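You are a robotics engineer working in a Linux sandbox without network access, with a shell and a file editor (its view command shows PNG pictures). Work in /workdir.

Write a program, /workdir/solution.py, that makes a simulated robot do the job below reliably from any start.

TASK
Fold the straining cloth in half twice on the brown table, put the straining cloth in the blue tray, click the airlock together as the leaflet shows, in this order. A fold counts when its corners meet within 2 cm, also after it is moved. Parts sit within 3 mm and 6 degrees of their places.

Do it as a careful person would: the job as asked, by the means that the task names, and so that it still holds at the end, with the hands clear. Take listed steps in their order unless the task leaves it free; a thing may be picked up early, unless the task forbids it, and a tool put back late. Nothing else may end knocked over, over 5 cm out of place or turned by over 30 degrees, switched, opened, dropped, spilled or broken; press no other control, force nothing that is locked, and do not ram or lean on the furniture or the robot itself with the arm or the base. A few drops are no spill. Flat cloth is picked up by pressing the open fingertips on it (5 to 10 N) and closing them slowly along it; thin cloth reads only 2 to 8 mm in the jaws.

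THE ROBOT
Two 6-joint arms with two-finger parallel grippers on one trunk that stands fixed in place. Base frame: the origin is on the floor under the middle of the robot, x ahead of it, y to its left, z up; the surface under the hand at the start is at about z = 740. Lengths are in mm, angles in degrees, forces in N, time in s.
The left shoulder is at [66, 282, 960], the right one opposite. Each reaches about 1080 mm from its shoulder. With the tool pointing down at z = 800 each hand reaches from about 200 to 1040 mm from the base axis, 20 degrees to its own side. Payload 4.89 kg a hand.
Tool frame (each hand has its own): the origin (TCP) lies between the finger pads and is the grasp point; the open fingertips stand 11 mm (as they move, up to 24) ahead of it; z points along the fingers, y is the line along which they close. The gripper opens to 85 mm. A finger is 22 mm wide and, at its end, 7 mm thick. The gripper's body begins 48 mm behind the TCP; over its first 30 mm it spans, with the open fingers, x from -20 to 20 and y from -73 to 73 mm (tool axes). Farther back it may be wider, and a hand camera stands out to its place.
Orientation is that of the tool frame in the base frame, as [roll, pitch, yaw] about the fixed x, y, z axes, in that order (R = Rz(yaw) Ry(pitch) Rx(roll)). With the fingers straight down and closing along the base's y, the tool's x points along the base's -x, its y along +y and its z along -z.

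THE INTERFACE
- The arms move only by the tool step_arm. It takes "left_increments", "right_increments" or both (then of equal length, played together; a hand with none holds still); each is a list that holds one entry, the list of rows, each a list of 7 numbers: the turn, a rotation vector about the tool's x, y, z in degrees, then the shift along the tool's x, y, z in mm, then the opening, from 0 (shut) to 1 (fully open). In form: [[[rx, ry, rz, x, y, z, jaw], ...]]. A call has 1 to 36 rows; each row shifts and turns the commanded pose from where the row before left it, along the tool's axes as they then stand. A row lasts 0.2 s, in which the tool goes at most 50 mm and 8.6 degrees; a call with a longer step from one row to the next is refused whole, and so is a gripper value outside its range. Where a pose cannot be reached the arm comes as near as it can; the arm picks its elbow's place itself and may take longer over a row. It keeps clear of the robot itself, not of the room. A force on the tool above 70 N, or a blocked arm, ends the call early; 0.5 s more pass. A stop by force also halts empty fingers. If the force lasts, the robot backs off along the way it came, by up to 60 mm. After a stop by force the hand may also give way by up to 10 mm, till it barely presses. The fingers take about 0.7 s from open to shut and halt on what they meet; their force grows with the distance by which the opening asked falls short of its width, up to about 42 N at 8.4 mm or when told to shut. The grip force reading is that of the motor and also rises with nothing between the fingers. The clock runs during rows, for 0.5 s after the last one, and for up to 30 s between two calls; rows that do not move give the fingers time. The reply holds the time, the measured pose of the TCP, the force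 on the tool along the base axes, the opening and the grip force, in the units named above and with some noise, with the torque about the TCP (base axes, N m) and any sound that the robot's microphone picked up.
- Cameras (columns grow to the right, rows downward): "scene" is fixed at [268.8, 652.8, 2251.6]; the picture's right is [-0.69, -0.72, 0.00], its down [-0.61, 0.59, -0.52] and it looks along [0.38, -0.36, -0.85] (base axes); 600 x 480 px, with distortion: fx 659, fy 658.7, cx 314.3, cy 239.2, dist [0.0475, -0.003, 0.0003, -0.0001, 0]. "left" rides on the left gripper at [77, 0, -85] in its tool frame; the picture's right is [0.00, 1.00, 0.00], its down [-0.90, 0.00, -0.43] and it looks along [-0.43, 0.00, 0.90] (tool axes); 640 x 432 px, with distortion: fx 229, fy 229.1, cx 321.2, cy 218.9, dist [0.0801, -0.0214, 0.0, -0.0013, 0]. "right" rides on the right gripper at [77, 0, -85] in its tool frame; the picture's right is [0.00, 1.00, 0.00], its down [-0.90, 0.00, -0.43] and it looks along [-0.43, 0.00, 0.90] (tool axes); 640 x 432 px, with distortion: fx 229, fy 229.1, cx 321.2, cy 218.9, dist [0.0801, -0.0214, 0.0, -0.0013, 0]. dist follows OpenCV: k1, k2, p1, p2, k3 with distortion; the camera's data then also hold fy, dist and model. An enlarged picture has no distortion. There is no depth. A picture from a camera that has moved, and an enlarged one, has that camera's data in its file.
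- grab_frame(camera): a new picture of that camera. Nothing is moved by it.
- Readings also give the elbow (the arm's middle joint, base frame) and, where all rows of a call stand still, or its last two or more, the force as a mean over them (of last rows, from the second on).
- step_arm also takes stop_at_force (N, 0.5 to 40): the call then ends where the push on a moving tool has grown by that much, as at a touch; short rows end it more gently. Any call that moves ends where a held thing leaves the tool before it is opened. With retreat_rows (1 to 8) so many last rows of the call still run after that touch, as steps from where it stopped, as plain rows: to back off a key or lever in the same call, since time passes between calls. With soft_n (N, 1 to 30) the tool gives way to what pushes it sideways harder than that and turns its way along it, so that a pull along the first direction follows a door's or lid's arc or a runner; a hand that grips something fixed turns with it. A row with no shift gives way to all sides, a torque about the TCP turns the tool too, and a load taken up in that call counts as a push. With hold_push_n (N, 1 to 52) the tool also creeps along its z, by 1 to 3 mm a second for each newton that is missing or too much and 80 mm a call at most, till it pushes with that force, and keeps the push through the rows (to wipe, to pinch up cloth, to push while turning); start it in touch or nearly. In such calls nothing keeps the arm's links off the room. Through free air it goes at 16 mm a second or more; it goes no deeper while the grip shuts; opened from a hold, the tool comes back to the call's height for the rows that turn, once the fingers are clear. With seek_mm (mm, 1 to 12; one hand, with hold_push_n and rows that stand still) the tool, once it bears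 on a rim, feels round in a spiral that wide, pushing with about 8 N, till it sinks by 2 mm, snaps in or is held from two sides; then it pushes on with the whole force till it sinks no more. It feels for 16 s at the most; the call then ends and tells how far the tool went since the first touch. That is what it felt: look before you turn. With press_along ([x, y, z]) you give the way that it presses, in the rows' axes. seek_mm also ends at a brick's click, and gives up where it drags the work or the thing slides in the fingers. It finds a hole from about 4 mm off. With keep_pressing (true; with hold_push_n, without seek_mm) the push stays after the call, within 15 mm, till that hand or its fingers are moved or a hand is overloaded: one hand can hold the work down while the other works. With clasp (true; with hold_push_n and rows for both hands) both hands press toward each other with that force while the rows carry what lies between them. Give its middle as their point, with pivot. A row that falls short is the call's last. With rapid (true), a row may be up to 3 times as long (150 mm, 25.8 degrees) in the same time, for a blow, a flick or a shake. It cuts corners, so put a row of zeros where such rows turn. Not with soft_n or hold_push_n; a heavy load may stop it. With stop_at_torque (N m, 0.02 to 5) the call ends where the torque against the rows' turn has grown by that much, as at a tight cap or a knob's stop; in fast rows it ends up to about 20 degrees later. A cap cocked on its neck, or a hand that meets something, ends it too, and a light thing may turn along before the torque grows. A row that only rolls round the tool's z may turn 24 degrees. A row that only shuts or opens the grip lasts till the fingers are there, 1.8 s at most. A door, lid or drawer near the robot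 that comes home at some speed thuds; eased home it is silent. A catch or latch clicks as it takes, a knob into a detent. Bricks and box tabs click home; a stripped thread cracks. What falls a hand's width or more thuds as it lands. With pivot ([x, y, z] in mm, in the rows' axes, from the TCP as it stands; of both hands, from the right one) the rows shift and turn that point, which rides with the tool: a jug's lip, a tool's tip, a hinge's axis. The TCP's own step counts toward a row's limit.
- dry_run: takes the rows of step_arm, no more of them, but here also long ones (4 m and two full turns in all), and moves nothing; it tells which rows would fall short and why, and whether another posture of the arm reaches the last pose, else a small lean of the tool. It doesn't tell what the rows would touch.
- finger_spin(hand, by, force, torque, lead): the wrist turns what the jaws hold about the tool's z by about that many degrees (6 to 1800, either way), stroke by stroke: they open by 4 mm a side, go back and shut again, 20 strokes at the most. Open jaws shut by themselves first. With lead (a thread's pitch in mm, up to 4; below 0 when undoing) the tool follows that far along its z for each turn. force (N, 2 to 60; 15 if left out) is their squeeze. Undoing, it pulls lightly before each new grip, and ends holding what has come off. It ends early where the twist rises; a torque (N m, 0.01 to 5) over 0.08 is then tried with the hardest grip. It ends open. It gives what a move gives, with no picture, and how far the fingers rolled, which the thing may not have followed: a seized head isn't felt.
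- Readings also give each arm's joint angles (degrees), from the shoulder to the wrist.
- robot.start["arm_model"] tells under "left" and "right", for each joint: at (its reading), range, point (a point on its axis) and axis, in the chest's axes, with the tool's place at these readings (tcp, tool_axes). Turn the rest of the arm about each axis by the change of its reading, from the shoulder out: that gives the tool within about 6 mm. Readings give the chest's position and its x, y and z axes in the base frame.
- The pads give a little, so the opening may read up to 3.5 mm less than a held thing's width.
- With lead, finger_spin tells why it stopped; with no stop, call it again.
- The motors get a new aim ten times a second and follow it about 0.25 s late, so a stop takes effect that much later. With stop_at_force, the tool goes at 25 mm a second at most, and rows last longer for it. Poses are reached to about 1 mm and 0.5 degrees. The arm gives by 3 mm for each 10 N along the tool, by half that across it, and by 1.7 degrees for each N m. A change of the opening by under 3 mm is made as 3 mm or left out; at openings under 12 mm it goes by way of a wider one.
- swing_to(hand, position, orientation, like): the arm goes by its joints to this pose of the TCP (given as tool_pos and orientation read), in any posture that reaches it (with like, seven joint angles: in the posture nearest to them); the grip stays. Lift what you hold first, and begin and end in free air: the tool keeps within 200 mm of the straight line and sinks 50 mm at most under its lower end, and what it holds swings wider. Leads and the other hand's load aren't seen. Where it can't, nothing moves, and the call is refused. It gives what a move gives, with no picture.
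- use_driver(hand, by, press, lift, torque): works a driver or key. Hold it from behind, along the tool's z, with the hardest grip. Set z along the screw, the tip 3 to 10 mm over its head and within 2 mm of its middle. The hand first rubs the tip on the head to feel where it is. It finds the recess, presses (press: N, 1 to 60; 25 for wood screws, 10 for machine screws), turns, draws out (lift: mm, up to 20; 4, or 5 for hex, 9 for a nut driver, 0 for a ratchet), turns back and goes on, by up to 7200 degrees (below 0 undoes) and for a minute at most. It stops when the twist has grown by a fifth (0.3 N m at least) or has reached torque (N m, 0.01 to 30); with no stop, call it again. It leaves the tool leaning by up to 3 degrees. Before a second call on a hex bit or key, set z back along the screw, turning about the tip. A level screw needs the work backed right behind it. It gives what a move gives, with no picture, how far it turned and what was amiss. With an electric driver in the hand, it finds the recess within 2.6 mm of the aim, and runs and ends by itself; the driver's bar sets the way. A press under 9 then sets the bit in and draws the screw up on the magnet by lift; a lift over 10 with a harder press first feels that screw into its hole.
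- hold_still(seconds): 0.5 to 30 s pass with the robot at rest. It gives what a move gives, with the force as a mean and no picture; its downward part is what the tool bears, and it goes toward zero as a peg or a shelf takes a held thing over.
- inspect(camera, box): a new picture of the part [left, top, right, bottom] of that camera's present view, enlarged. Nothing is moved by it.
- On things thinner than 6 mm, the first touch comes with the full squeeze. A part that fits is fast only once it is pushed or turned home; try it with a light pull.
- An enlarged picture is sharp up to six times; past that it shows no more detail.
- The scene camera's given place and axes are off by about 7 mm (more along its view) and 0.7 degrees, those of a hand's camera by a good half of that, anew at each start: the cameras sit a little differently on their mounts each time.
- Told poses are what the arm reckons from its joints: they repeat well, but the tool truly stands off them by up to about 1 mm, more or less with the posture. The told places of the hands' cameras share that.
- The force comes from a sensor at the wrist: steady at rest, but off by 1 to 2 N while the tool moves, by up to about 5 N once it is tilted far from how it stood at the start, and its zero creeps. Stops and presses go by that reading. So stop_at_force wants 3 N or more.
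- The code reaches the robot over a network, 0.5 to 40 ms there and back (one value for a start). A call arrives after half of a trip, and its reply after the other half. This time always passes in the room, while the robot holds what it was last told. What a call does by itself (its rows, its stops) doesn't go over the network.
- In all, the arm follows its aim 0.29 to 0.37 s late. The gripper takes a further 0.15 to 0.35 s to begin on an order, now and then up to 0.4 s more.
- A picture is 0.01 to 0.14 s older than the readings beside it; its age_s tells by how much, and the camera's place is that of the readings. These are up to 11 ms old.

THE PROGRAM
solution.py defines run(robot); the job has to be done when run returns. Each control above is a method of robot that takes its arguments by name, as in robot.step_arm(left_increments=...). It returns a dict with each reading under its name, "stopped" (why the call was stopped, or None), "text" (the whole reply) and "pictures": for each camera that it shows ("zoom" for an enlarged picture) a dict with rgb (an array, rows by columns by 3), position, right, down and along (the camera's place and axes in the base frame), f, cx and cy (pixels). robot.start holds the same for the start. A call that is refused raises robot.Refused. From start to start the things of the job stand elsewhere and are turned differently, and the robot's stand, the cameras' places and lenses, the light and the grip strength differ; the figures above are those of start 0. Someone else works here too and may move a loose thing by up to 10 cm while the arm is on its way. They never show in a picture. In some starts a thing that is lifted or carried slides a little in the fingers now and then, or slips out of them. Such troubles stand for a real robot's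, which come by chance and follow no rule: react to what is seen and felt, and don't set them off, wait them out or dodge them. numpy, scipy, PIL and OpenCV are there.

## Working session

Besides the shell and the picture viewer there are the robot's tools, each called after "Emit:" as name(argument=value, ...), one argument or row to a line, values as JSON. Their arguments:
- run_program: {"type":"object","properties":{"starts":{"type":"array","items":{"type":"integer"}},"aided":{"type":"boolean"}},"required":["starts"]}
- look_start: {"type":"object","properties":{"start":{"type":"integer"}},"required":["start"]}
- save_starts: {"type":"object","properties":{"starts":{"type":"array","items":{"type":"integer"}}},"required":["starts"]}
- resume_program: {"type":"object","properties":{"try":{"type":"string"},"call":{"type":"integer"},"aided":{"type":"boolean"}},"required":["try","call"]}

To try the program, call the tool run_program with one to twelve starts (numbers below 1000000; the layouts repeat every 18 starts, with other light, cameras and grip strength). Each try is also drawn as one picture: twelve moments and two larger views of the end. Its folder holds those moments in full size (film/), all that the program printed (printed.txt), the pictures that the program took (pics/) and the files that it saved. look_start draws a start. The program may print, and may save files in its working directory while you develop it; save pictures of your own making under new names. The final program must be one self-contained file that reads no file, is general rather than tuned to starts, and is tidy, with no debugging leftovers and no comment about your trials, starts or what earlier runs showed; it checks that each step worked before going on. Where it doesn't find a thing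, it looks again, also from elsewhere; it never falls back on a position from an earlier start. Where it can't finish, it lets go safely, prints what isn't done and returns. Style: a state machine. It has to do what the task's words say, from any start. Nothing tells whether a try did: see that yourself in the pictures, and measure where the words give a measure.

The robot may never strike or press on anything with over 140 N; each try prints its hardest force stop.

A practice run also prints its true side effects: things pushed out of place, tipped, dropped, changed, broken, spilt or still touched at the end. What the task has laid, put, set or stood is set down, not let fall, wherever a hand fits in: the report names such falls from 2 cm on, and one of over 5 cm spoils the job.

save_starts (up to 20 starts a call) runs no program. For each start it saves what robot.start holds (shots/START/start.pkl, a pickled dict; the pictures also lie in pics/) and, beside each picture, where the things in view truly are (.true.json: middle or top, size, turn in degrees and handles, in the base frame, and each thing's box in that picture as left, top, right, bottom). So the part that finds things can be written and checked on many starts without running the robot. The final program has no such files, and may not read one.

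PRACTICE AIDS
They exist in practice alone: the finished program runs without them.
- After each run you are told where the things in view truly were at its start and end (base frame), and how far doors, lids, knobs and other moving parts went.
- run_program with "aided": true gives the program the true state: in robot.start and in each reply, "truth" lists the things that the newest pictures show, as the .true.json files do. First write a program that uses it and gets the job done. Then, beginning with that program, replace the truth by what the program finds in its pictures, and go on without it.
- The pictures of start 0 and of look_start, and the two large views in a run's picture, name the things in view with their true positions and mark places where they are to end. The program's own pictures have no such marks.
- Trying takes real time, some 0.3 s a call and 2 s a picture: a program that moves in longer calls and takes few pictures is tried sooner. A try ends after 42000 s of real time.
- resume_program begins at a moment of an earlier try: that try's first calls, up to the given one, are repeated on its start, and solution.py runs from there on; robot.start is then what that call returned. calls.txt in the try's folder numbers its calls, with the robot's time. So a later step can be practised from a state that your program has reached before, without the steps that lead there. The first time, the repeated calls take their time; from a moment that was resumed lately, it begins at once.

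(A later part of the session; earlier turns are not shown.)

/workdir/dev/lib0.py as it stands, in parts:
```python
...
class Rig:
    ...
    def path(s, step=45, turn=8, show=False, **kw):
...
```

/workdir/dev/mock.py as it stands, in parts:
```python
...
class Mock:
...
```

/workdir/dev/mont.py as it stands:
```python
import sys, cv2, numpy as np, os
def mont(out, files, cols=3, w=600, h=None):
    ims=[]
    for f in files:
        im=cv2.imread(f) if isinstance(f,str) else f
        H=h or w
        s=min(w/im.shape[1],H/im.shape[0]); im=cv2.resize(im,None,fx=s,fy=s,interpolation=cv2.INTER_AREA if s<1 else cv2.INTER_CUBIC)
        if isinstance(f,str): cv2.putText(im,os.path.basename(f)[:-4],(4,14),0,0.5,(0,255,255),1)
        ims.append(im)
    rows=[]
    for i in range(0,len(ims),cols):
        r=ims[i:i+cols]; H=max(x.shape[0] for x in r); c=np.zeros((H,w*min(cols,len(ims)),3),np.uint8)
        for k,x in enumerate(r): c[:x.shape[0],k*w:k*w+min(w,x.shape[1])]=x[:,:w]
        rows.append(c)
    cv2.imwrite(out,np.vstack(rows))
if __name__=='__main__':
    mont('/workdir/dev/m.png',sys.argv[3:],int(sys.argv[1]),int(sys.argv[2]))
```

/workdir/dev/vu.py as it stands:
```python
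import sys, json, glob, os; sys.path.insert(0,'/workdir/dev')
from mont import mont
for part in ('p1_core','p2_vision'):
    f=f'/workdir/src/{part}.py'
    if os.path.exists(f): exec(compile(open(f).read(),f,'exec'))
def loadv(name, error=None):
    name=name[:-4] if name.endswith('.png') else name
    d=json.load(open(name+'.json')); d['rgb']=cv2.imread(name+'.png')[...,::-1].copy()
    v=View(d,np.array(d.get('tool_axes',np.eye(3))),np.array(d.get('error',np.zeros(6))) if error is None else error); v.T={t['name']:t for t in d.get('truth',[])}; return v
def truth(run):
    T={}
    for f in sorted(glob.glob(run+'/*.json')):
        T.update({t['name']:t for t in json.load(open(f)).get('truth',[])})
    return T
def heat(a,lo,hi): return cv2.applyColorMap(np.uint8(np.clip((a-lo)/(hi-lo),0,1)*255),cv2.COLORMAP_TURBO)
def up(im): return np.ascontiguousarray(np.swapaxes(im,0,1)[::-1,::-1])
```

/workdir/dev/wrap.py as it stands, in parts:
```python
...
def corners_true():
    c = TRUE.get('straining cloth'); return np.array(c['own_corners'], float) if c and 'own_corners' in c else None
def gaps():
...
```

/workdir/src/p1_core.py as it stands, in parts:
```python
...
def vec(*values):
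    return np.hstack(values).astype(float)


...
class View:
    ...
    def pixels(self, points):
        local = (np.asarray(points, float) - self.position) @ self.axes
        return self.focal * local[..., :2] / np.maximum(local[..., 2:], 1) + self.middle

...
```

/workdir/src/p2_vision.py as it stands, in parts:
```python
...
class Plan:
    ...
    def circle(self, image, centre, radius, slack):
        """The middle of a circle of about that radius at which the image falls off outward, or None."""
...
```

```bash
cd /workdir/runs && for s in 283 278; do echo "##### $s"; awk '/== first_fold/{p=1} /== return_tray/{p=0} p' 015_start$s/log.txt | grep -v 'edges' | cut -c1-210; done
```

```text
##### 283
== first_fold c109 rt1900 t203
  slide  t212 l(600,44,844.7) w56.2 r(600,-193,845.5) w56.6
   shot 025
  see cover 0.86 box [720.9, -81.1] a89 343x302 line -74
      true [[578, 87, 729], [840, 75, 743], [839, -251, 749], [576, -245, 729]] gaps [263, 264, 326, 332, 415, 428]
      t216 l(639,330,989.6) w56.2 r(774,-133,1076.0) w85.0
  take_overhang  t224 l(591,79,741.8) w10.1 F[2, 4, 5] r(591,-227,742.1) w10.9
   shot 026
   shot 027
  see_corners [[626.8, 82.5], [632.0, -247.7]] L330 true [[684, 82, 841], [629, 84, 741], [632, -249, 741], [684, -238, 839]] t239 l(693,79,828.7) w9.8 r(693,-226,828.3) w9.4
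  lay_end  t242 l(652,71,754.2) w9.8 r(656,-235,754.5) w9.8
== assess_cloth c130 rt2351 t247 l(592,71,811.0) w14.8 r(597,-236,809.4) w15.2
   shot 028
  see cover 0.50 box [708.8, -79.6] a-88 345x170 line -74
      true [[620, 79, 747], [629, 84, 741], [632, -249, 741], [634, -253, 741]] gaps [4, 12, 328, 332, 333, 337]
      t252 l(640,330,990.3) w14.8 r(774,-132,1077.3) w85.0
== turn_strip c133 rt2372 t252
  slide  t265 l(642,-66,844.9) w56.9 r(867,-127,846.3) w56.6
== assess_cloth c138 rt2517 t265
   shot 029
  see cover 0.51 box [778.3, -86.3] a-1 342x171 line -74
      true [[612, -171, 746], [607, -162, 741], [940, -171, 741], [945, -169, 741]] gaps [5, 11, 328, 333, 333, 338]
      t269 l(639,330,988.4) w56.9 r(776,-134,1076.3) w85.0
== second_fold c141 rt2530 t269
  slide  t278 l(640,330,990.2) w56.9 r(600,-89,837.0) w85.0
   shot 030
  see cover 0.50 box [744.3, -88.4] a0 343x172 line -74
      true [[578, -175, 741], [577, -166, 729], [907, -172, 741], [912, -170, 741]] gaps [5, 15, 329, 330, 334, 335]
      t281 r(776,-132,1075.6) w85.0
  take_overhang  t289 l(591,-24,744.5) w2.3 F[2, 3, 8] r(591,-154,743.7) w2.0 F[1, -2, 4]
   shot 031
   shot 032
  see_corners [[807.1, -6.1], [805.6, -165.3]] L159 true [[686, -182, 871], [685, -167, 869], [802, -167, 741], [807, -165, 741]] t296 l(686,-23,861.2) w2.3 r(686,-155,861.6) w2.0
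  lay_end  t298 l(773,-19,754.3) w2.3 r(773,-151,753.0) w2.0
== assess_cloth c161 rt2869 t301 l(797,-19,780.3) w22.2 r(797,-152,779.9) w21.8
   shot 033
  see cover 0.26 box [719.0, -85.1] a87 175x171 line -74
      true [[791, -178, 742], [792, -161, 751], [797, -168, 741], [801, -166, 741]] gaps [4, 12, 13, 14, 16, 19]
      t306 l(640,330,989.2) w22.2 r(774,-135,1076.5) w85.0
== put_in_tray c164 rt2886 t306
   shot 034
  locate_tray [721.4, -465.4] 0.3 true [(None, -90.0), ([719.0, -469.0, 751.0], -90.0)] t309 r(819,-260,1104.4) w85.0
  slide  t318 r(607,-80,837.7) w85.0
   shot 035
  see cover 0.25 box [655.3, -81.0] a90 175x167 line -74
      true [[730, -171, 742], [729, -153, 750], [734, -160, 741], [738, -158, 741]] gaps [4, 12, 12, 14, 15, 20]
      t322 r(775,-135,1075.2) w85.0
  take_overhang  t330 r(591,-80,746.1) w3.1 F[0, -2, 6]
== check_tray c182 rt3281 t341 r(785,-466,799.7) w30.4
   shot 036
  locate_tray [722.5, -465.0] 0.0 true [(None, -90.0), ([719.0, -469.0, 751.0], -90.0)] t346 r(820,-260,1105.4) w30.4
   shot 037
##### 278
== first_fold c109 rt2088 t212
  slide  t222 l(600,23,845.1) w56.0 r(600,-213,845.3) w56.4
   shot 025
  see cover 0.84 box [721.8, -104.8] a88 335x294 line -95
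      true [[578, 70, 728], [838, 53, 742], [833, -271, 750], [577, -261, 725]] gaps [257, 261, 324, 331, 409, 426]
      t225 l(640,329,990.2) w56.0 r(774,-154,1075.3) w85.2
  take_overhang  t234 l(590,59,743.6) w1.6 r(590,-249,743.1) w1.6 F[-2, 2, 5]
   shot 026
   shot 027
  see_corners [[618.5, 46.2], [639.6, -286.5]] L333 true [[692, 68, 828], [619, 46, 741], [641, -286, 741], [695, -247, 825]] t249 l(693,58,827.9) w1.6 r(694,-248,828.1) w1.6
  lay_end  t251 l(645,34,754.1) w1.6 r(665,-271,754.0) w1.6
== assess_cloth c130 rt2540 t255 l(586,34,810.4) w14.4 r(603,-272,809.9) w14.8
   shot 028
  see cover 0.50 box [708.1, -114.2] a-86 343x170 line -95
      true [[629, 45, 742], [619, 46, 741], [640, -287, 741], [661, -269, 742]] gaps [10, 28, 316, 318, 332, 334]
      t261 l(639,331,989.2) w14.4 r(776,-154,1075.9) w85.2
== turn_strip c133 rt2558 t261
  slide  t274 l(643,-87,845.2) w55.6 r(866,-148,845.9) w56.0
== assess_cloth c138 rt2677 t274
   shot 029
  see cover 0.50 box [777.0, -107.8] a-0 342x170 line -95
      true [[609, -175, 742], [608, -185, 741], [941, -190, 741], [925, -166, 742]] gaps [10, 29, 316, 318, 332, 333]
      t279 l(638,331,987.8) w55.6 r(775,-156,1076.6) w85.2
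== second_fold c141 rt2693 t279
  slide  t288 l(640,329,989.5) w55.6 r(600,-110,837.6) w85.2
   shot 030
  see cover 0.49 box [742.9, -111.7] a-0 338x171 line -95
      true [[572, -184, 737], [579, -190, 727], [907, -193, 741], [890, -170, 742]] gaps [14, 29, 312, 318, 328, 335]
      t291 r(774,-154,1075.8) w85.2
  take_overhang  t299 l(590,-44,742.7) w1.6 r(590,-174,742.5) w10.4 F[-2, 3, 3]
   shot 031
   shot 032
  see_corners [[809.8, -44.4], [796.2, -205.3]] L161 true [[686, -184, 883], [685, -182, 860], [799, -205, 741], [783, -181, 742]] t306 l(686,-44,860.5) w1.6 r(686,-176,860.5) w2.0
  lay_end  t309 l(775,-57,752.8) w1.6 r(764,-187,752.7) w2.0
== assess_cloth c161 rt3037 t312 l(799,-58,779.2) w22.4 r(788,-187,779.6) w22.0
   shot 033
  see cover 0.25 box [717.0, -120.4] a89 172x170 line -95
      true [[796, -195, 754], [777, -184, 761], [796, -206, 741], [785, -186, 741]] gaps [17, 19, 22, 23, 23, 35]
      t317 l(641,330,990.3) w22.4 r(775,-154,1076.3) w85.2
== put_in_tray c164 rt3054 t317
   shot 034
  locate_tray [727.0, -465.0] 0.0 true [(None, -89.0), ([722.0, -468.0, 751.0], -89.0)] t319 r(820,-260,1104.8) w85.2
  slide  t329 r(607,-118,837.7) w85.2
   shot 035
  see cover 0.25 box [655.3, -120.0] a90 171x167 line -95
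      true [[732, -193, 754], [713, -182, 761], [733, -204, 741], [722, -184, 742]] gaps [17, 18, 21, 23, 23, 36]
      t332 r(775,-155,1076.3) w85.2
  take_overhang  t340 r(591,-118,746.1) w2.8 F[-1, 2, 6]
== check_tray c182 rt3427 t353 r(791,-465,799.9) w30.4
   shot 036
  locate_tray [727.0, -465.0] 0.0 true [(None, -89.0), ([722.0, -468.0, 751.0], -89.0)] t358 r(822,-260,1104.9) w30.4
   shot 037
```

```bash
cd /workdir/runs && for s in 271 277 284 275; do echo "##### $s"; awk '/== first_fold/{p=1} /== return_tray/{p=0} p' 015_start$s/log.txt | grep -E 'true \[\[|take_over|lay_end|==' | grep -v assess | sed -E 's/ rt[0-9]+//; s/ +/ /g' | cut -c1-190 | head -24; done
```

```text
##### 271
== first_fold c126 t228
 true [[577, 81, 728], [837, 75, 742], [838, -250, 748], [576, -248, 730]] gaps [260, 263, 325, 329, 415, 422]
 take_overhang t251 l(590,75,744.7) w1.6 F[-1, 2, 6] r(591,-233,744.1) w1.6 F[0, 0, 6]
 see_corners [[633.6, 85.4], [633.7, -247.1]] L332 true [[696, 75, 823], [633, 85, 741], [634, -246, 741], [684, -245, 851]] t264 l(694,74,828.5) w1.6 r(694,-233,830.1) w1.6
 lay_end t266 l(658,72,753.2) w1.6 r(659,-234,753.7) w1.6
 true [[625, 82, 741], [633, 85, 741], [632, -245, 741], [610, -244, 741]] gaps [9, 22, 326, 327, 330, 330]
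== turn_strip c150 t276
 true [[611, -161, 741], [608, -154, 741], [940, -160, 741], [940, -185, 741]] gaps [8, 25, 329, 330, 332, 333]
== second_fold c158 t294
 true [[578, -168, 733], [578, -157, 729], [908, -157, 741], [907, -182, 741]] gaps [12, 25, 329, 330, 330, 330]
 take_overhang t314 l(590,-27,742.4) w2.0 r(591,-160,742.6) w1.6
 see_corners [[819.6, -12.0], [800.4, -186.6]] L176 true [[686, -173, 868], [685, -158, 871], [804, -161, 741], [803, -186, 741]] t320 l(686,-27,861.4) w2.0 r(686,-161,861.3) w1.6
 lay_end t323 l(784,-29,754.6) w2.0 F[0, 0, 4] r(771,-162,753.0) w1.6
 true [[803, -174, 759], [796, -155, 764], [812, -160, 741], [813, -185, 741]] gaps [21, 23, 25, 25, 28, 41]
== put_in_tray c181 t331
 true [[729, -170, 758], [721, -150, 764], [737, -156, 741], [739, -181, 741]] gaps [22, 23, 23, 25, 29, 43]
 take_overhang t355 r(592,-95,745.7) w3.2 F[1, 0, 6]
== check_tray c199 t368 r(786,-466,799.5) w30.4
##### 277
== first_fold c109 t206
 true [[577, 77, 729], [839, 67, 742], [843, -257, 750], [576, -257, 731]] gaps [263, 268, 324, 334, 417, 427]
 take_overhang t227 l(592,64,743.7) w8.6 F[1, -3, 6] r(592,-242,743.9) w1.6 F[-1, -1, 5]
 see_corners [[635.1, 90.6], [613.5, -242.1]] L333 true [[685, 65, 845], [634, 91, 741], [613, -241, 741], [692, -256, 834]] t241 l(694,65,827.6) w1.6 r(694,-242,829.0) w1.6
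 lay_end t244 l(660,74,753.8) w1.6 r(639,-231,752.8) w1.6
 true [[631, 76, 752], [638, 89, 741], [613, -241, 741], [618, -244, 742]] gaps [6, 18, 318, 320, 331, 334]
== turn_strip c133 t254
 true [[622, -185, 752], [609, -178, 741], [944, -187, 741], [946, -183, 742]] gaps [5, 18, 322, 324, 335, 337]
== second_fold c141 t272
 true [[578, -186, 748], [577, -183, 730], [908, -189, 741], [911, -184, 742]] gaps [6, 18, 330, 331, 333, 334]
 take_overhang t292 l(592,-41,742.3) w2.0 r(592,-168,742.5) w2.0
 see_corners [[812.9, -21.7], [806.3, -186.3]] L165 true [[686, -187, 875], [686, -186, 871], [805, -186, 741], [807, -182, 742]] t298 l(686,-41,860.1) w2.0 r(686,-169,861.1) w2.0
 lay_end t301 l(779,-39,753.2) w2.0 r(774,-166,752.8) w2.0
 true [[798, -186, 742], [792, -184, 753], [801, -187, 741], [803, -183, 741]] gaps [3, 4, 6, 13, 15, 16]
== put_in_tray c164 t309
 true [[735, -184, 742], [729, -182, 752], [738, -185, 741], [740, -181, 741]] gaps [3, 4, 6, 12, 15, 16]
 take_overhang t333 r(593,-100,746.7) w2.7 F[0, -1, 7]
== check_tray c182 t347 r(789,-465,799.2) w29.6
##### 284
== first_fold c109 t201
 true [[575, 93, 728], [836, 78, 742], [838, -249, 748], [576, -241, 730]] gaps [262, 263, 327, 334, 412, 432]
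 take_overhang t223 l(591,79,742.5) w2.0 F[-4, -4, -4] r(592,-226,743.7) w2.0 F[2, -3, 6]
 see_corners [[642.6, 94.3], [639.0, -238.5]] L333 true [[693, 92, 828], [641, 92, 741], [641, -238, 741], [689, -225, 837]] t237 l(694,79,827.9) w2.0 r(693,-226,828.2) w2.0
 lay_end t240 l(668,79,753.9) w2.0 F[-4, -3, -5] r(664,-224,754.6) w2.0
 true [[644, 88, 742], [641, 92, 741], [641, -239, 741], [643, -223, 747]] gaps [5, 17, 311, 315, 327, 331]
== turn_strip c133 t250
 true [[611, -148, 742], [605, -153, 741], [939, -160, 741], [921, -155, 742]] gaps [8, 19, 310, 316, 328, 334]
== second_fold c141 t267
 true [[578, -152, 740], [576, -154, 729], [903, -173, 741], [881, -169, 742]] gaps [11, 22, 303, 306, 326, 328]
 take_overhang t287 l(591,-30,743.2) w2.0 F[-4, -3, -3] r(592,-149,743.4) w2.0 F[1, -2, 4]
 see_corners [[822.8, -21.9], [810.8, -163.1]] L142 true [[686, -151, 872], [686, -154, 868], [809, -161, 741], [787, -158, 742]] t294 l(687,-31,861.1) w2.0 r(686,-148,860.0) w2.0
 lay_end t296 l(788,-31,752.9) w2.0 r(779,-148,753.6) w2.0
 true [[797, -154, 761], [794, -151, 758], [807, -161, 741], [786, -149, 742]] gaps [5, 18, 23, 23, 24, 24]
== put_in_tray c164 t304
 true [[729, -159, 760], [719, -149, 761], [737, -156, 741], [716, -145, 742]] gaps [14, 20, 21, 24, 26, 28]
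 take_overhang t329 r(592,-82,746.0) w2.7 F[3, -2, 8]
== check_tray c182 t340 r(785,-468,799.2) w30.3
##### 275
== first_fold c109 t206
 true [[576, 98, 733], [842, 86, 742], [839, -238, 749], [578, -235, 726]] gaps [262, 266, 324, 333, 416, 427]
 take_overhang t227 l(590,80,741.9) w10.1 r(590,-220,744.0) w1.4 F[0, -2, 4]
 see_corners [[624.9, 93.1], [626.1, -239.6]] L333 true [[688, 91, 836], [626, 92, 741], [626, -239, 741], [691, -236, 834]] t242 l(691,80,828.5) w1.4 r(693,-220,828.5) w1.4
 lay_end t244 l(650,77,753.7) w1.4 r(650,-223,754.1) w1.4
 true [[617, 81, 744], [622, 90, 741], [628, -240, 741], [633, -239, 742]] gaps [5, 11, 320, 321, 329, 330]
== turn_strip c133 t255
 true [[616, -161, 742], [610, -157, 741], [943, -167, 741], [943, -163, 742]] gaps [4, 7, 327, 327, 333, 333]
== second_fold c141 t273
 true [[580, -170, 739], [579, -165, 731], [910, -168, 741], [910, -163, 742]] gaps [5, 9, 330, 330, 331, 331]
 take_overhang t292 l(589,-21,742.3) w2.2 r(589,-149,743.0) w2.2
 see_corners [[810.8, -1.9], [805.3, -165.0]] L163 true [[685, -175, 871], [685, -166, 869], [808, -166, 741], [807, -162, 742]] t300 l(685,-21,860.9) w2.2 r(685,-150,861.5) w2.2
 lay_end t303 l(777,-18,753.0) w2.2 r(772,-146,751.6) w2.2
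 true [[793, -170, 743], [788, -163, 749], [804, -167, 741], [804, -163, 742]] gaps [4, 10, 12, 13, 17, 18]
== put_in_tray c164 t311
 true [[727, -169, 743], [723, -161, 749], [738, -165, 741], [738, -162, 742]] gaps [3, 11, 12, 13, 17, 17]
 take_overhang t335 r(590,-81,743.7) w3.2
== check_tray c182 t347 r(785,-467,800.5) w29.9
== check_tray c194 t364 r(640,-400,989.1) w29.9
== check_tray c206 t378 r(640,-401,990.9) w29.9
== check_tray c218 t393 r(640,-400,990.4) w29.9
== check_tray c230 t408 r(640,-400,989.7) w29.9
== check_tray c242 t421 r(640,-400,989.2) w29.9
== check_tray c254 t436 r(640,-400,990.0) w29.9
```

```bash
cd /workdir/runs && ls 015_start283 | head -100 | tr '\n' ' '; ls 015_start283/film | head -20 | tr '\n' ' '; ls 015_start283/pics | wc -l; nproc; free -g | head -2
```

```text
001_survey_l.json 001_survey_l.png 002_survey_l.json 002_survey_l.png 003_survey_l.json 003_survey_l.png 004_survey_l.json 004_survey_l.png 005_survey_l.json 005_survey_l.png 006_survey_l.json 006_survey_l.png 007_survey_l.json 007_survey_l.png 008_survey_l.json 008_survey_l.png 009_survey_r.json 009_survey_r.png 010_survey_r.json 010_survey_r.png 011_survey_r.json 011_survey_r.png 012_survey_r.json 012_survey_r.png 013_survey_r.json 013_survey_r.png 014_survey_r.json 014_survey_r.png 015_survey_r.json 015_survey_r.png 016_survey_r.json 016_survey_r.png 017_shift_tray_r.json 017_shift_tray_r.png 018_shift_tray_r.json 018_shift_tray_r.png 019_park_parts_r.json 019_park_parts_r.png 020_park_parts_r.json 020_park_parts_r.png 021_park_parts_r.json 021_park_parts_r.png 022_assess_cloth_r.json 022_assess_cloth_r.png 023_assess_cloth_r.json 023_assess_cloth_r.png 024_assess_cloth_r.json 024_assess_cloth_r.png 025_first_fold_r.json 025_first_fold_r.png 026_first_fold_l.json 026_first_fold_l.png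 027_first_fold_r.json 027_first_fold_r.png 028_assess_cloth_r.json 028_assess_cloth_r.png 029_assess_cloth_r.json 029_assess_cloth_r.png 030_second_fold_r.json 030_second_fold_r.png 031_second_fold_l.json 031_second_fold_l.png 032_second_fold_r.json 032_second_fold_r.png 033_assess_cloth_r.json 033_assess_cloth_r.png 034_put_in_tray_r.json 034_put_in_tray_r.png 035_put_in_tray_r.json 035_put_in_tray_r.png 036_check_tray_r.json 036_check_tray_r.png 037_check_tray_r.json 037_check_tray_r.png 038_return_tray_r.json 038_return_tray_r.png 039_return_tray_r.json 039_return_tray_r.png 040_take_part_l.json 040_take_part_l.png 041_take_part_l.json 041_take_part_l.png 042_seat_part_l.json 042_seat_part_l.png 043_seat_part_l.json 043_seat_part_l.png 044_hand_over_r.json 044_hand_over_r.png 045_hand_over_r.json 045_hand_over_r.png 046_hand_over_r.json 046_hand_over_r.png 047_take_part_l.json 047_take_part_l.png 048_take_part_l.json 048_take_part_l.png 049_seat_part_l.json 049_seat_part_l.png 050_seat_part_l.json 050_seat_part_l.png 00_0s.png 01_25s.png 02_49s.png 03_74s.png 04_101s.png 05_129s.png 06_182s.png 07_234s.png 08_294s.png 09_367s.png 10_456s.png 11_560s.png 128
2
               total        used        free      shared  buff/cache   available
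Mem:               3           0           3           0           0           3
```

```bash
cd /workdir && cat > dev/v2.py <<'EOF'
import sys; sys.path.insert(0,'/workdir/dev')
from vu import *
def crop(name, centre=None, r=130, z=745, mark=True, gain=1.0, size=500):
    v=loadv(name); k=v.T.get('straining cloth',{}).get('own_corners')
    if centre is None: centre=np.mean(k,0)[:2]
    centre=vec(*centre)
    P=v.pixels([[centre[0]+a*r,centre[1]+b*r,z] for a in(-1,1) for b in(-1,1)])
    lo=np.maximum(P.min(0),0).astype(int); hi=np.minimum(P.max(0),v.rgb.shape[1::-1]).astype(int)
    im=np.clip(v.rgb[lo[1]:hi[1],lo[0]:hi[0],::-1]*gain,0,255).astype(np.uint8); s=size/max(im.shape[:2]); im=cv2.resize(im,None,fx=s,fy=s,interpolation=cv2.INTER_CUBIC)
    if mark and k is not None:
        for p in (v.pixels(k)-lo)*s: cv2.circle(im,tuple(int(x) for x in p),2,(0,0,255),-1)
    cv2.putText(im,name.split('start')[-1][:22],(4,14),0,0.5,(0,255,255),1); return im
EOF
python3 - <<'EOF'
import sys; sys.path.insert(0,'/workdir/dev')
from v2 import *
ims=[]
for s in (283,278,271,284,277,275):
    fs=sorted(glob.glob(f'/workdir/runs/015_start{s}/*_assess_cloth_r.png'))
    ims.append(crop(fs[-1],(720,-90),120))
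mont('/workdir/dev/m.png',ims,3,500)
EOF
```

```text
(no output)
```

View /workdir/dev/m.png

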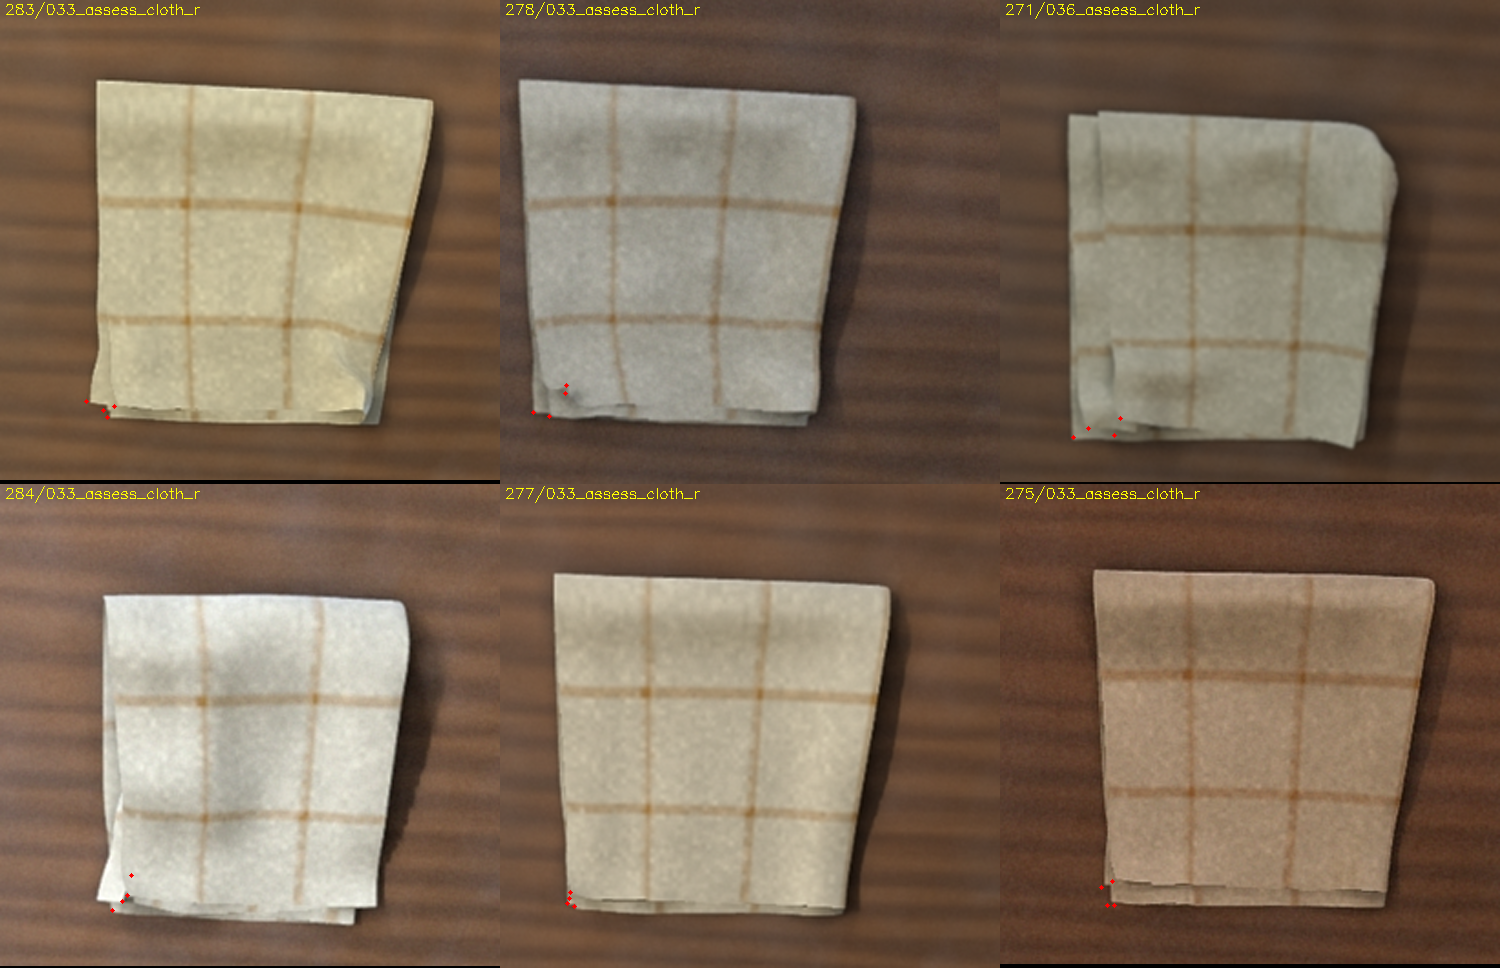

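```bash
cd /workdir && grep -n "def " dev/lib2.py dev/lib3.py dev/lib4.py dev/e5.py dev/e6.py dev/e7.py | cut -c1-150; sed -n '/def fold2/,/^def /p' dev/e6.py dev/e7.py dev/lib3.py dev/lib4.py | cut -c1-200 | head -70; ls runs | cut -c1-3 | uniq -c | tr '\n' ' '
```

```text
dev/lib2.py:3:def u(a): return np.array([np.cos(np.radians(a)), np.sin(np.radians(a))])
dev/lib2.py:4:def head(v): return float(np.degrees(np.arctan2(v[1], v[0])))
dev/lib2.py:5:def wrap(a): return (a + 180) % 360 - 180
dev/lib2.py:6:def tcp(tip, R): return np.asarray(tip, float) - 24 * R[:, 2]
dev/lib2.py:7:def tip(g, h): return g.pos(h) + 24 * g.rot(h)[:, 2]
dev/lib2.py:8:def unit(v): return v / np.linalg.norm(v)
dev/lib2.py:9:def posed(h, p, yaw, lean=0, toward=None, axis=False):
dev/lib2.py:16:def quiet(g, h, rep): pass
dev/lib2.py:18:def show(g, tag):
dev/lib2.py:20:def tips(g, step=45, **kw):
dev/lib2.py:32:def view(g, h, pts, name):
dev/lib2.py:45:def outline(pic, yc):
dev/lib2.py:54:def top(g, name):
dev/lib2.py:60:def vertex(c, d):
dev/lib2.py:66:def pinch2(g, spec, tag, push=7, clear=75, step=5, axis=True):
dev/lib2.py:79:def release(g, hands, w, press=False, wipe=None):
dev/lib2.py:88:def spread(g, tag, grips, d, w, way, L, press, long_drag):
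dev/lib2.py:94:    def via(pts, r, **kw): return tips(g, **{h: [([x, yc + S[h] * r, 740 + z], Y[h], None) for x, z in pts] for h in HANDS}, **kw)
dev/lib2.py:109:def fold(g, tag, jobs, w, inset, lean, wipe):
dev/lib2.py:125:def ordered(g):
dev/lib2.py:131:def own(g): return np.array(g.cloth()['own_corners'])
dev/lib3.py:4:def log(*a): print(*a, file=LOG, flush=True)
dev/lib3.py:5:def u(a): return np.array([np.cos(np.radians(a)), np.sin(np.radians(a))])
dev/lib3.py:6:def head(v): return float(np.degrees(np.arctan2(v[1], v[0])))
dev/lib3.py:7:def wrap(a): return (a + 180) % 360 - 180
dev/lib3.py:8:def half(a, mid=0): return (a - mid + 90) % 180 - 90 + mid
dev/lib3.py:9:def tcp(tip, R): return np.asarray(tip, float) - 24 * R[:, 2]
dev/lib3.py:10:def tip(g, h): return g.pos(h) + 24 * g.rot(h)[:, 2]
dev/lib3.py:11:def unit(v): return v / np.linalg.norm(v)
dev/lib3.py:12:def perp(v): return np.array([-v[1], v[0]])
dev/lib3.py:13:def posed(h, p, yaw, lean=0, toward=None, axis=False):
dev/lib3.py:20:def leaned(h, p, yaw, lean, toward):
dev/lib3.py:25:def quiet(g, h, rep):
dev/lib3.py:28:def show(g, tag):
dev/lib3.py:30:def tips(g, step=45, **kw):
dev/lib3.py:43:def view(g, h, pts, name):
dev/lib3.py:57:def side(g, name, P=(680, 0, 850), r=230):
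dev/lib3.py:61:def segment(pic, boxes=()):
dev/lib3.py:73:    def __init__(s, c):
dev/lib3.py:80:        def turn(k):
dev/lib3.py:85:    def inside(s, p): return cv2.pointPolygonTest(s.c.astype(np.float32), (float(p[0]), float(p[1])), True)
dev/lib3.py:86:    def arc(s, i, j): return s.c[(i + np.arange((j - i) % s.n + 1)) % s.n]
dev/lib3.py:87:    def edges(s):
dev/lib3.py:98:    def spot(s, corner, close, w, margin=5):
dev/lib3.py:106:def hulls(g):
dev/lib3.py:115:def top(g, name):
dev/lib3.py:124:def close_rows(g, w, n):
dev/lib3.py:127:def pinch(g, spec, tag, need=1.4, floor=740):
dev/lib3.py:151:def let_go(g, hands, way, w=22, wipe=0, lean=0):
dev/lib3.py:157:def over_edge(g, tag, hang, end, taut, lean=0, wipe=0, hands=HANDS):
dev/lib3.py:164:    def at(h, x, y, z, f, r): return [*(np.array([x, y]) + SIDE[h] * r * u(90 - (1 - f) * turn)), 740 + z], Y0[h] + f * turn, None
dev/lib3.py:165:    def via(pts, r, **kw): return tips(g, **{h: [at(h, x, y, z, f, r) for x, y, z, f in pts] for h in hands}, **kw)
dev/lib4.py:2:def K(g): return np.array(g.things['straining cloth']['own_corners'], float)
dev/lib4.py:3:def gaps(g, tag):
dev/lib4.py:6:def begin(robot):
dev/lib4.py:13:def shot(g, h, name, box=(140, 40, 500, 300)):
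dev/lib4.py:16:def long_rows(g, h, ways):
dev/lib4.py:21:def slide(g, P, yaw, poses, tag, w=56, push=4, layers=1):
dev/lib4.py:29:def pitched(g, h, lean, splay=0): return rz(-SIDE[h] * splay * np.sin(np.radians(max(lean, 0)))) @ tool(g.yaw[h], lean, 0)
dev/lib4.py:30:def face(g, Y, tag, splay=0, w=64, z=741.5):
dev/lib4.py:38:def reachy(g, h, p, lean, splay):
dev/lib4.py:41:def carry(g, Y, pts, splay=0, **kw): return tips(g, **{h: [reachy(g, h, [x, y, 740 + z], lean, splay) for x, z, lean in pts] for h, y i
dev/lib4.py:42:def guarded(fn):
dev/lib4.py:43:    def run(robot):
dev/e5.py:1:def grips(g, S, w, pick=0):
dev/e5.py:11:def near_edge(S):
dev/e5.py:18:def gaps(g, tag):
dev/e5.py:21:def run(robot):
dev/e6.py:2:def K(g): return np.array(g.things['straining cloth']['own_corners'], float)
dev/e6.py:3:def gaps(g, tag):
dev/e6.py:6:def nip(g, spec, tag, via=True, floor=740):
dev/e6.py:25:def unnip(g, hands, out, w, shift, tag):
dev/e6.py:34:def hang(g, tag, height, taut=False):
dev/e6.py:37:    def at(h, x, y, z, f):
dev/e6.py:49:def both(g, r, pts, **kw): return tips(g, **{h: [([x, g.yc + SIDE[h] * r, 740 + z], g.yaw[h], None) for x, z in pts] for h in HANDS}, **k
dev/e6.py:50:def drape(g, tag, m, w, inset, held):
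dev/e6.py:64:def run(robot):
dev/e6.py:122:def long_rows(g, h, ways):
dev/e7.py:1:def lower(g, held): k = K(g); return k[[i for i in range(4) if i not in held]][:, :2]
dev/e7.py:2:def drape(g, Y, d, held, tag, splay=0):
dev/e7.py:18:def flip(g, Y, d, held, tag, splay):
dev/e7.py:31:def fold1(g):
dev/e7.py:36:def box(S):
dev/e7.py:38:def turn_strip(g, S):
dev/e7.py:43:def fold2(g, S, how):
dev/e7.py:54:def transfer(g, S):
dev/e7.py:65:def run(robot):
def fold2(g, S, how):
    c, (s0, s1), ang = box(S); n = u(half(ang if s0 > s1 else ang + 90)); e = perp(n); k = K(g)[:, :2]; held = list(np.argsort(k[:, 0])[:2])
    near = S.c[(S.c - c) @ n < -100]; t = (near - c) @ e; lo, hi = np.percentile(t, [2, 98]); end = c + ((k[held].mean(0) - c) @ n) * n + (lo + hi) / 2 * e; width = hi - lo
    g.double = np.sign((k[held].mean(0) - end) @ e); log('end', end, width, g.double)
    slide(g, {'right': end + 48 * n}, {'right': head(n)}, [(np.array([EDGE - g.O + 48, g.y2]), -head(n))], 'tow2', w=85, layers=2)
    tips(g, right=[([620, g.y2 - 150, 920], tool(45), None)])
    g.yaw = {'left': -90, 'right': 90}; g.inset = 18; Y = {h: g.y2 + SIDE[h] * (width / 2 - g.inset) for h in HANDS}
    for splay in (0, 8, 16, 24):
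        text = g.r.dry_run(**{h + '_increments': long_rows(g, h, [(tcp(p, pitched(g, h, l, splay)), pitched(g, h, l, splay)) for p, l in (([570, Y[h] + SIDE[h] * 25, 890], 0), ([535, Y[h], 830], 35), 
        if 'every row' in text: break
    face(g, Y, 'g2', splay); how(g, Y, g.O - 3 - 11 * np.sin(np.radians(splay)), held, 'f2', splay)
def transfer(g, S):
      1 002       1 003       2 004      12 005      12 007       4 008      12 009       1 010       1 011       1 012      12 013      12 014      12 015 
```

```bash
cd /workdir && python3 - <<'EOF'
import sys; sys.path.insert(0,'/workdir/dev')
from v2 import *
ims=[]
for s in (283,278,271,284):
    for k in (-2,-1):
        f=sorted(glob.glob(f'/workdir/runs/015_start{s}/*_first_fold_[lr].png'))[k]
        im=cv2.imread(f); cv2.putText(im,f.split('start')[-1][:22],(4,24),0,0.8,(0,255,255),2); ims.append(im)
mont('/workdir/dev/m.png',ims,4,380)
EOF
python3 -c "import mujoco" ; python3 -c "import numba"; which gcc g++ cc
```

```text
Traceback (most recent call last):
  File "<string>", line 1, in <module>
    import numba
ModuleNotFoundError: No module named 'numba'
which: no gcc in (/usr/local/sbin:/usr/local/bin:/usr/sbin:/usr/bin:/sbin:/bin)
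which: no g++ in (/usr/local/sbin:/usr/local/bin:/usr/sbin:/usr/bin:/sbin:/bin)
which: no cc in (/usr/local/sbin:/usr/local/bin:/usr/sbin:/usr/bin:/sbin:/bin)
```

```bash
cd /workdir && python3 -c "import mujoco; print(mujoco.__version__)"; sed -n 1,30p dev/e7.py | cut -c1-260; sed -n 65,73p dev/e7.py | cut -c1-300; for r in runs/008_* runs/009_* runs/01[012]_*; do echo $r $(grep -hE "gaps" $r/log.txt 2>/dev/null | grep -E "f2|fold2|tray" | cut -c1-110 | tr '\n' '|'); done | cut -c1-420
```

```text
3.10.0
def lower(g, held): k = K(g); return k[[i for i in range(4) if i not in held]][:, :2]
def drape(g, Y, d, held, tag, splay=0):
    Lb = SZ - d; R = SZ / 2 - d
    carry(g, Y, [(598, 30, 58), (585, 120, 40), (560, 260, 15), (545, Lb + 40, 0)], splay); show(g, tag + ' hangs'); side(g, tag + 'hang', (560, g.yc, 900))
    end = 632 + Lb - 38; c = 632 + SZ / 2
    carry(g, Y, [(545, 80, 0), (590, 32, 0), (760, 35, 0), (end, 85, 0)], splay, step=35)
    carry(g, Y, [(c + R * np.cos(np.radians(a)), .85 * R * np.sin(np.radians(a)), l) for a, l in ((65, 0), (90, 5), (115, 15), (135, 25))], splay, step=25)
    for h in Y: shot(g, h, f'{tag}b{h[0]}', (0, 0, 640, 300))
    low = lower(g, held); r = (Y['left'] - Y['right']) / 2
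    if r > 100: low = low[np.argsort(-low[:, 1])]; e = unit(low[0] - low[1]); mid = low.mean(0)
    else: e = u(90); mid = low.mean(0) - g.double * (r + g.inset) * e
    n = -perp(e); P = {h: mid + (d - 2) * n + SIDE[h] * r * e for h in Y}
    way = lambda pts, **kw: tips(g, **{h: [([*(P[h] + a * n), 740 + z], pitched(g, h, l, splay), None) for a, z, l in pts] for h in Y}, **kw)
    way([(18, 50, 42), (3, 24, 50), (0, 14 + (r < 100) * 3, 50)], step=15)
    for h in Y: shot(g, h, f'{tag}p{h[0]}')
    g.take(g.r.step_arm(**{h + '_increments': [[[0, 0, 0, 0, 0, 0, 15 / 85]]] for h in Y})); g.jaw = {h: 15 / 85 for h in HANDS}
    way([(-42, 18, 50)], step=8); show(g, tag + ' released'); way([(-60, 70, 40), (-60, 170, 0)])
def flip(g, Y, d, held, tag, splay):
    R = SZ / 2 - d
    carry(g, Y, [(596, 14, 62), (555, 50, 58), (525, 85, 50)], splay, step=25); c = 625
    carry(g, Y, [(c + R * np.cos(np.radians(a)), .9 * R * np.sin(np.radians(a)), l) for a, l in ((120, 40), (90, 15), (65, 0))], splay, step=25)
    for h in Y: shot(g, h, f'{tag}b{h[0]}', (0, 0, 640, 300))
    low = lower(g, held); r = (Y['left'] - Y['right']) / 2; mid = low.mean(0) - g.double * (r + g.inset) * u(90)
    P = {h: mid - [d - 2, 0] + SIDE[h] * r * u(90) for h in Y}
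    lean = min(np.degrees(np.arcsin(-leaned(h, [*P[h], 750], g.yaw[h], 25, 180)[0, 2])) for h in Y); log('lean back', lean)
    way = lambda pts, **kw: tips(g, **{h: [([P[h][0] + a, P[h][1], 740 + z], pitched(g, h, -l * lean), None) for a, z, l in pts] for h in Y}, **kw)
    way([(-22, 62, .5), (-4, 26, .9), (0, 13, 1)], step=15)
    for h in Y: shot(g, h, f'{tag}p{h[0]}')
    g.take(g.r.step_arm(**{h + '_increments': [[[0, 0, 0, 0, 0, 0, 22 / 85]]] for h in Y})); g.jaw = {h: 22 / 85 for h in HANDS}
    way([(14, 17, 1), (24, 40, .6)], step=8); show(g, tag + ' released'); way([(0, 160, 0)])
def run(robot):
    g = begin(robot); g.yc = 15; g.y2 = 0; g.O = 26
    fold1(g); S = top(g, 'f1top')
    if gaps(g, 'f1')[1] > 45: return
    turn_strip(g, S); S = top(g, 'rotop')
    if gaps(g, 'rot')[1] > 45: return
    fold2(g, S, flip if robot.start["time_s"] > 85 else drape); S = top(g, 'f2top')
    if gaps(g, 'f2')[-1] > 60: return
    transfer(g, S)
runs/008_start2
runs/008_start3
runs/008_start4
runs/008_start9
runs/009_start110
runs/009_start128
runs/009_start146
runs/009_start164
runs/009_start182
runs/009_start2
runs/009_start20
runs/009_start200
runs/009_start38
runs/009_start56
runs/009_start74
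runs/009_start92
runs/010_start110
runs/011_start38
runs/012_start110
```

```bash
cd /workdir && for r in runs/009_* runs/01[012]_*; do f=$r/log.txt; [ -f $f ] || f=$r/printed.txt; echo $r $(grep -hiE "^(f1|f2|rot|tray|tr)[a-z0-9]* .*(gap|GAP)" $f | cut -c1-150 | tr '\n' '|'); done | cut -c1-520 | head -20; sed -n 1,8p dev/lib4.py | cut -c1-250
```

```text
runs/009_start110
runs/009_start128
runs/009_start146
runs/009_start164
runs/009_start182
runs/009_start2 f1 GAPS [22, 23, 305, 312, 327, 334] top 774.0|f2 GAPS [14, 45, 58, 65, 93, 102] top 773.0|
runs/009_start20
runs/009_start200 f1 GAPS [17, 37, 293, 298, 300, 306] top 770.0|
runs/009_start38
runs/009_start56
runs/009_start74
runs/009_start92 f1 GAPS [49, 61, 260, 287, 305, 325] top 771.0|
runs/010_start110 f1 GAPS [266, 269, 328, 334, 420, 432] top 750.0|
runs/011_start38 f1 GAPS [263, 267, 327, 335, 420, 428] top 755.0|
runs/012_start110 f1 GAPS [1, 6, 333, 333, 334, 334] top 756.0|rot GAPS [0, 6, 333, 333, 334, 334] top 756.0|f2 GAPS [2, 10, 12, 14, 17, 19] top 758.0|tray GAPS [2, 7, 7, 24, 25, 26] top 762.0|
SZ, EDGE = 334, 603
def K(g): return np.array(g.things['straining cloth']['own_corners'], float)
def gaps(g, tag):
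    k = K(g); D = np.linalg.norm(k[:, None] - k[None], axis=2)
    out = np.round(np.sort(D[np.triu_indices(4, 1)])).astype(int).tolist(); log(tag, 'GAPS', out, 'top', g.things['straining cloth']['top_z']); print(tag, out[:2] if tag[:2] in ('f1', 'ro') else out[-1], end=' '); return out
def begin(robot):
    g = Rig(robot); g.t0 = time.time(); g.things = {t['name']: t for t in robot.start.get('truth', [])}; g.cam = {}
    for k in ('scene',) + HANDS:
```

```bash
cd /workdir && python3 - <<'EOF'
import sys; sys.path.insert(0,'/workdir/dev')
from v2 import *
ims=[]
for s in (283,278,271,284,277,275):
    fs=sorted(glob.glob(f'/workdir/runs/015_start{s}/*_check_tray_r.png'))
    v=loadv(fs[-1]); c=v.T['straining cloth']; print(s, np.array(c['own_corners']).astype(int).tolist(), c.get('top_z'))
    ims.append(crop(fs[-1],(722,-468),135))
print(c.keys(), [t for n,t in v.T.items() if 'tray' in n])
mont('/workdir/dev/m.png',ims,3,500)
EOF
```

```text
283 [[647, -550, 745], [648, -539, 745], [637, -546, 746], [636, -547, 745]] 762.0
278 [[648, -536, 746], [651, -537, 745], [650, -548, 755], [660, -532, 756]] 762.0
271 [[649, -543, 745], [650, -523, 745], [645, -539, 749], [645, -561, 745]] 772.0
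284 [[623, -548, 745], [654, -529, 745], [622, -526, 749], [644, -526, 753]] 780.0
277 [[649, -555, 745], [687, -570, 745], [645, -554, 745], [642, -550, 745]] 769.0
275 [[655, -554, 746], [657, -546, 745], [623, -554, 745], [622, -549, 745]] 767.0
dict_keys(['name', 'centre', 'corners', 'top_z', 'own_corners', 'lies_open']) [{'name': 'tray', 'top': [721.0, -469.0, 744.0], 'size': [224.0, 224.0], 'yaw': -89.0}, {'name': 'blue tray', 'centre': [721.0, -469.0, 751.0], 'size': [230.0, 230.0, 22.0], 'yaw': -89.0, 'tilt': 0, 'foot_top_z': [740.0, 762.0]}]
```

View /workdir/dev/m.png

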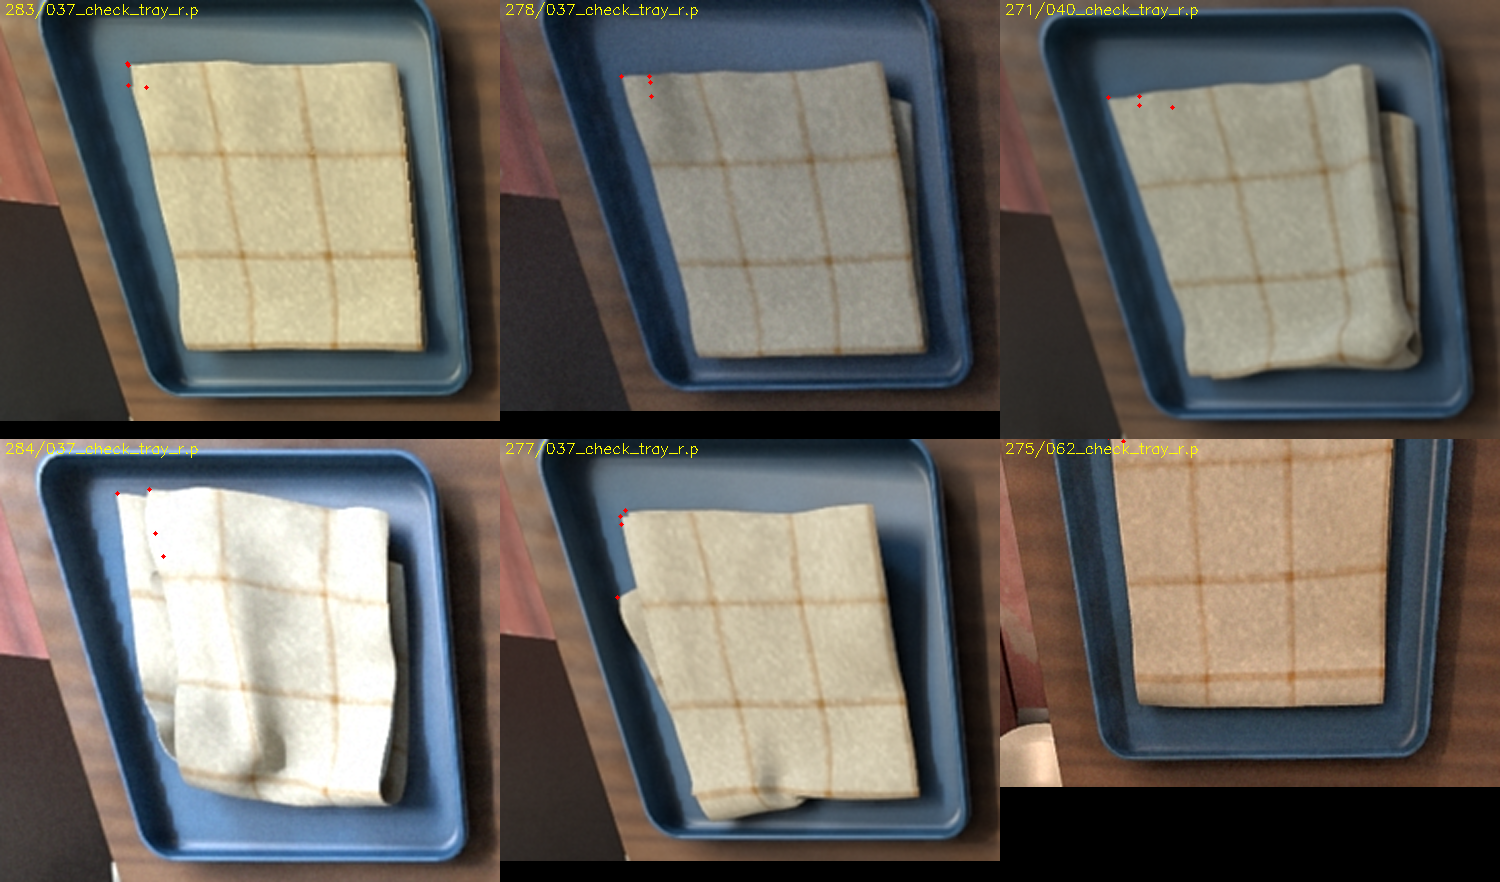

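```bash
cd /workdir && ls runs/009_start2/*.png | xargs -n1 basename | tr '\n' ' '; python3 - <<'EOF'
import sys; sys.path.insert(0,'/workdir/dev')
from mock import Mock
for s in range(18):
    T=Mock(s).things; t=T.get('blue tray') or T['tray']
    print(s, t.get('centre',t.get('top'))[:2], round((t['yaw']+45)%90-45), 'jar',T['starter jar']['centre'][:2],'ch',T['airlock chamber']['centre'][:2], 'bell',T['airlock bell']['centre'][:2],'cap',T['airlock cap']['centre'][:2])
EOF
python3 dev/mont.py 3 480 $(ls runs/009_start2/*f2*.png runs/009_start2/*rotop*.png | head -9)
```

```text
d0top.png d1hang.png d1l.png d1r.png d1top.png d2hang.png d2l.png d2r.png d2top.png f1_3bl.png f1_3br.png f1_3hang.png f1_3ol.png f1_3or.png f1_3pl.png f1_3pr.png f1_3top.png f1n3l.png f1n3r.png f2bl.png f2br.png f2hang.png f2nl.png f2nr.png f2ol.png f2or.png f2pl.png f2pr.png f2top.png film.png 0 [795.0, -273.0] 2 jar [919.0, 266.0] ch [798.0, 217.0] bell [883.0, -92.0] cap [969.0, -310.0]
1 [732.0, -316.0] 3 jar [867.0, 297.0] ch [809.0, 147.0] bell [882.0, -201.0] cap [969.0, -294.0]
2 [769.0, -320.0] 7 jar [935.0, 277.0] ch [742.0, 295.0] bell [957.0, -250.0] cap [984.0, -310.0]
3 [736.0, -326.0] -5 jar [934.0, 195.0] ch [663.0, 226.0] bell [1020.0, -190.0] cap [933.0, -301.0]
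4 [791.0, -305.0] 0 jar [933.0, 280.0] ch [729.0, 138.0] bell [1075.0, -145.0] cap [975.0, -296.0]
5 [759.0, -331.0] 20 jar [856.0, 265.0] ch [713.0, 221.0] bell [921.0, -99.0] cap [963.0, -319.0]
6 [787.0, -336.0] 2 jar [872.0, 275.0] ch [741.0, 232.0] bell [1065.0, -206.0] cap [949.0, -271.0]
7 [791.0, -272.0] 2 jar [855.0, 267.0] ch [704.0, 136.0] bell [942.0, -174.0] cap [1015.0, -297.0]
8 [784.0, -301.0] 10 jar [892.0, 163.0] ch [689.0, 148.0] bell [882.0, -95.0] cap [1002.0, -282.0]
9 [773.0, -298.0] 2 jar [731.0, 147.0] ch [759.0, 258.0] bell [1077.0, -153.0] cap [954.0, -271.0]
10 [763.0, -295.0] 5 jar [947.0, 258.0] ch [781.0, 160.0] bell [917.0, -112.0] cap [993.0, -290.0]
11 [742.0, -301.0] 0 jar [902.0, 295.0] ch [730.0, 199.0] bell [917.0, -167.0] cap [1013.0, -307.0]
12 [764.0, -309.0] 8 jar [868.0, 297.0] ch [732.0, 254.0] bell [903.0, -92.0] cap [958.0, -268.0]
13 [780.0, -293.0] -10 jar [899.0, 303.0] ch [671.0, 156.0] bell [876.0, -87.0] cap [954.0, -296.0]
14 [742.0, -318.0] -3 jar [903.0, 182.0] ch [745.0, 277.0] bell [883.0, -114.0] cap [1069.0, -167.0]
15 [799.0, -272.0] 0 jar [900.0, 303.0] ch [723.0, 222.0] bell [987.0, -86.0] cap [978.0, -311.0]
16 [744.0, -329.0] 2 jar [946.0, 267.0] ch [694.0, 209.0] bell [859.0, -102.0] cap [958.0, -281.0]
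17 [799.0, -301.0] -1 jar [882.0, 235.0] ch [663.0, 174.0] bell [999.0, -103.0] cap [962.0, -300.0]ls: cannot access 'runs/009_start2/*rotop*.png': No such file or directory
```

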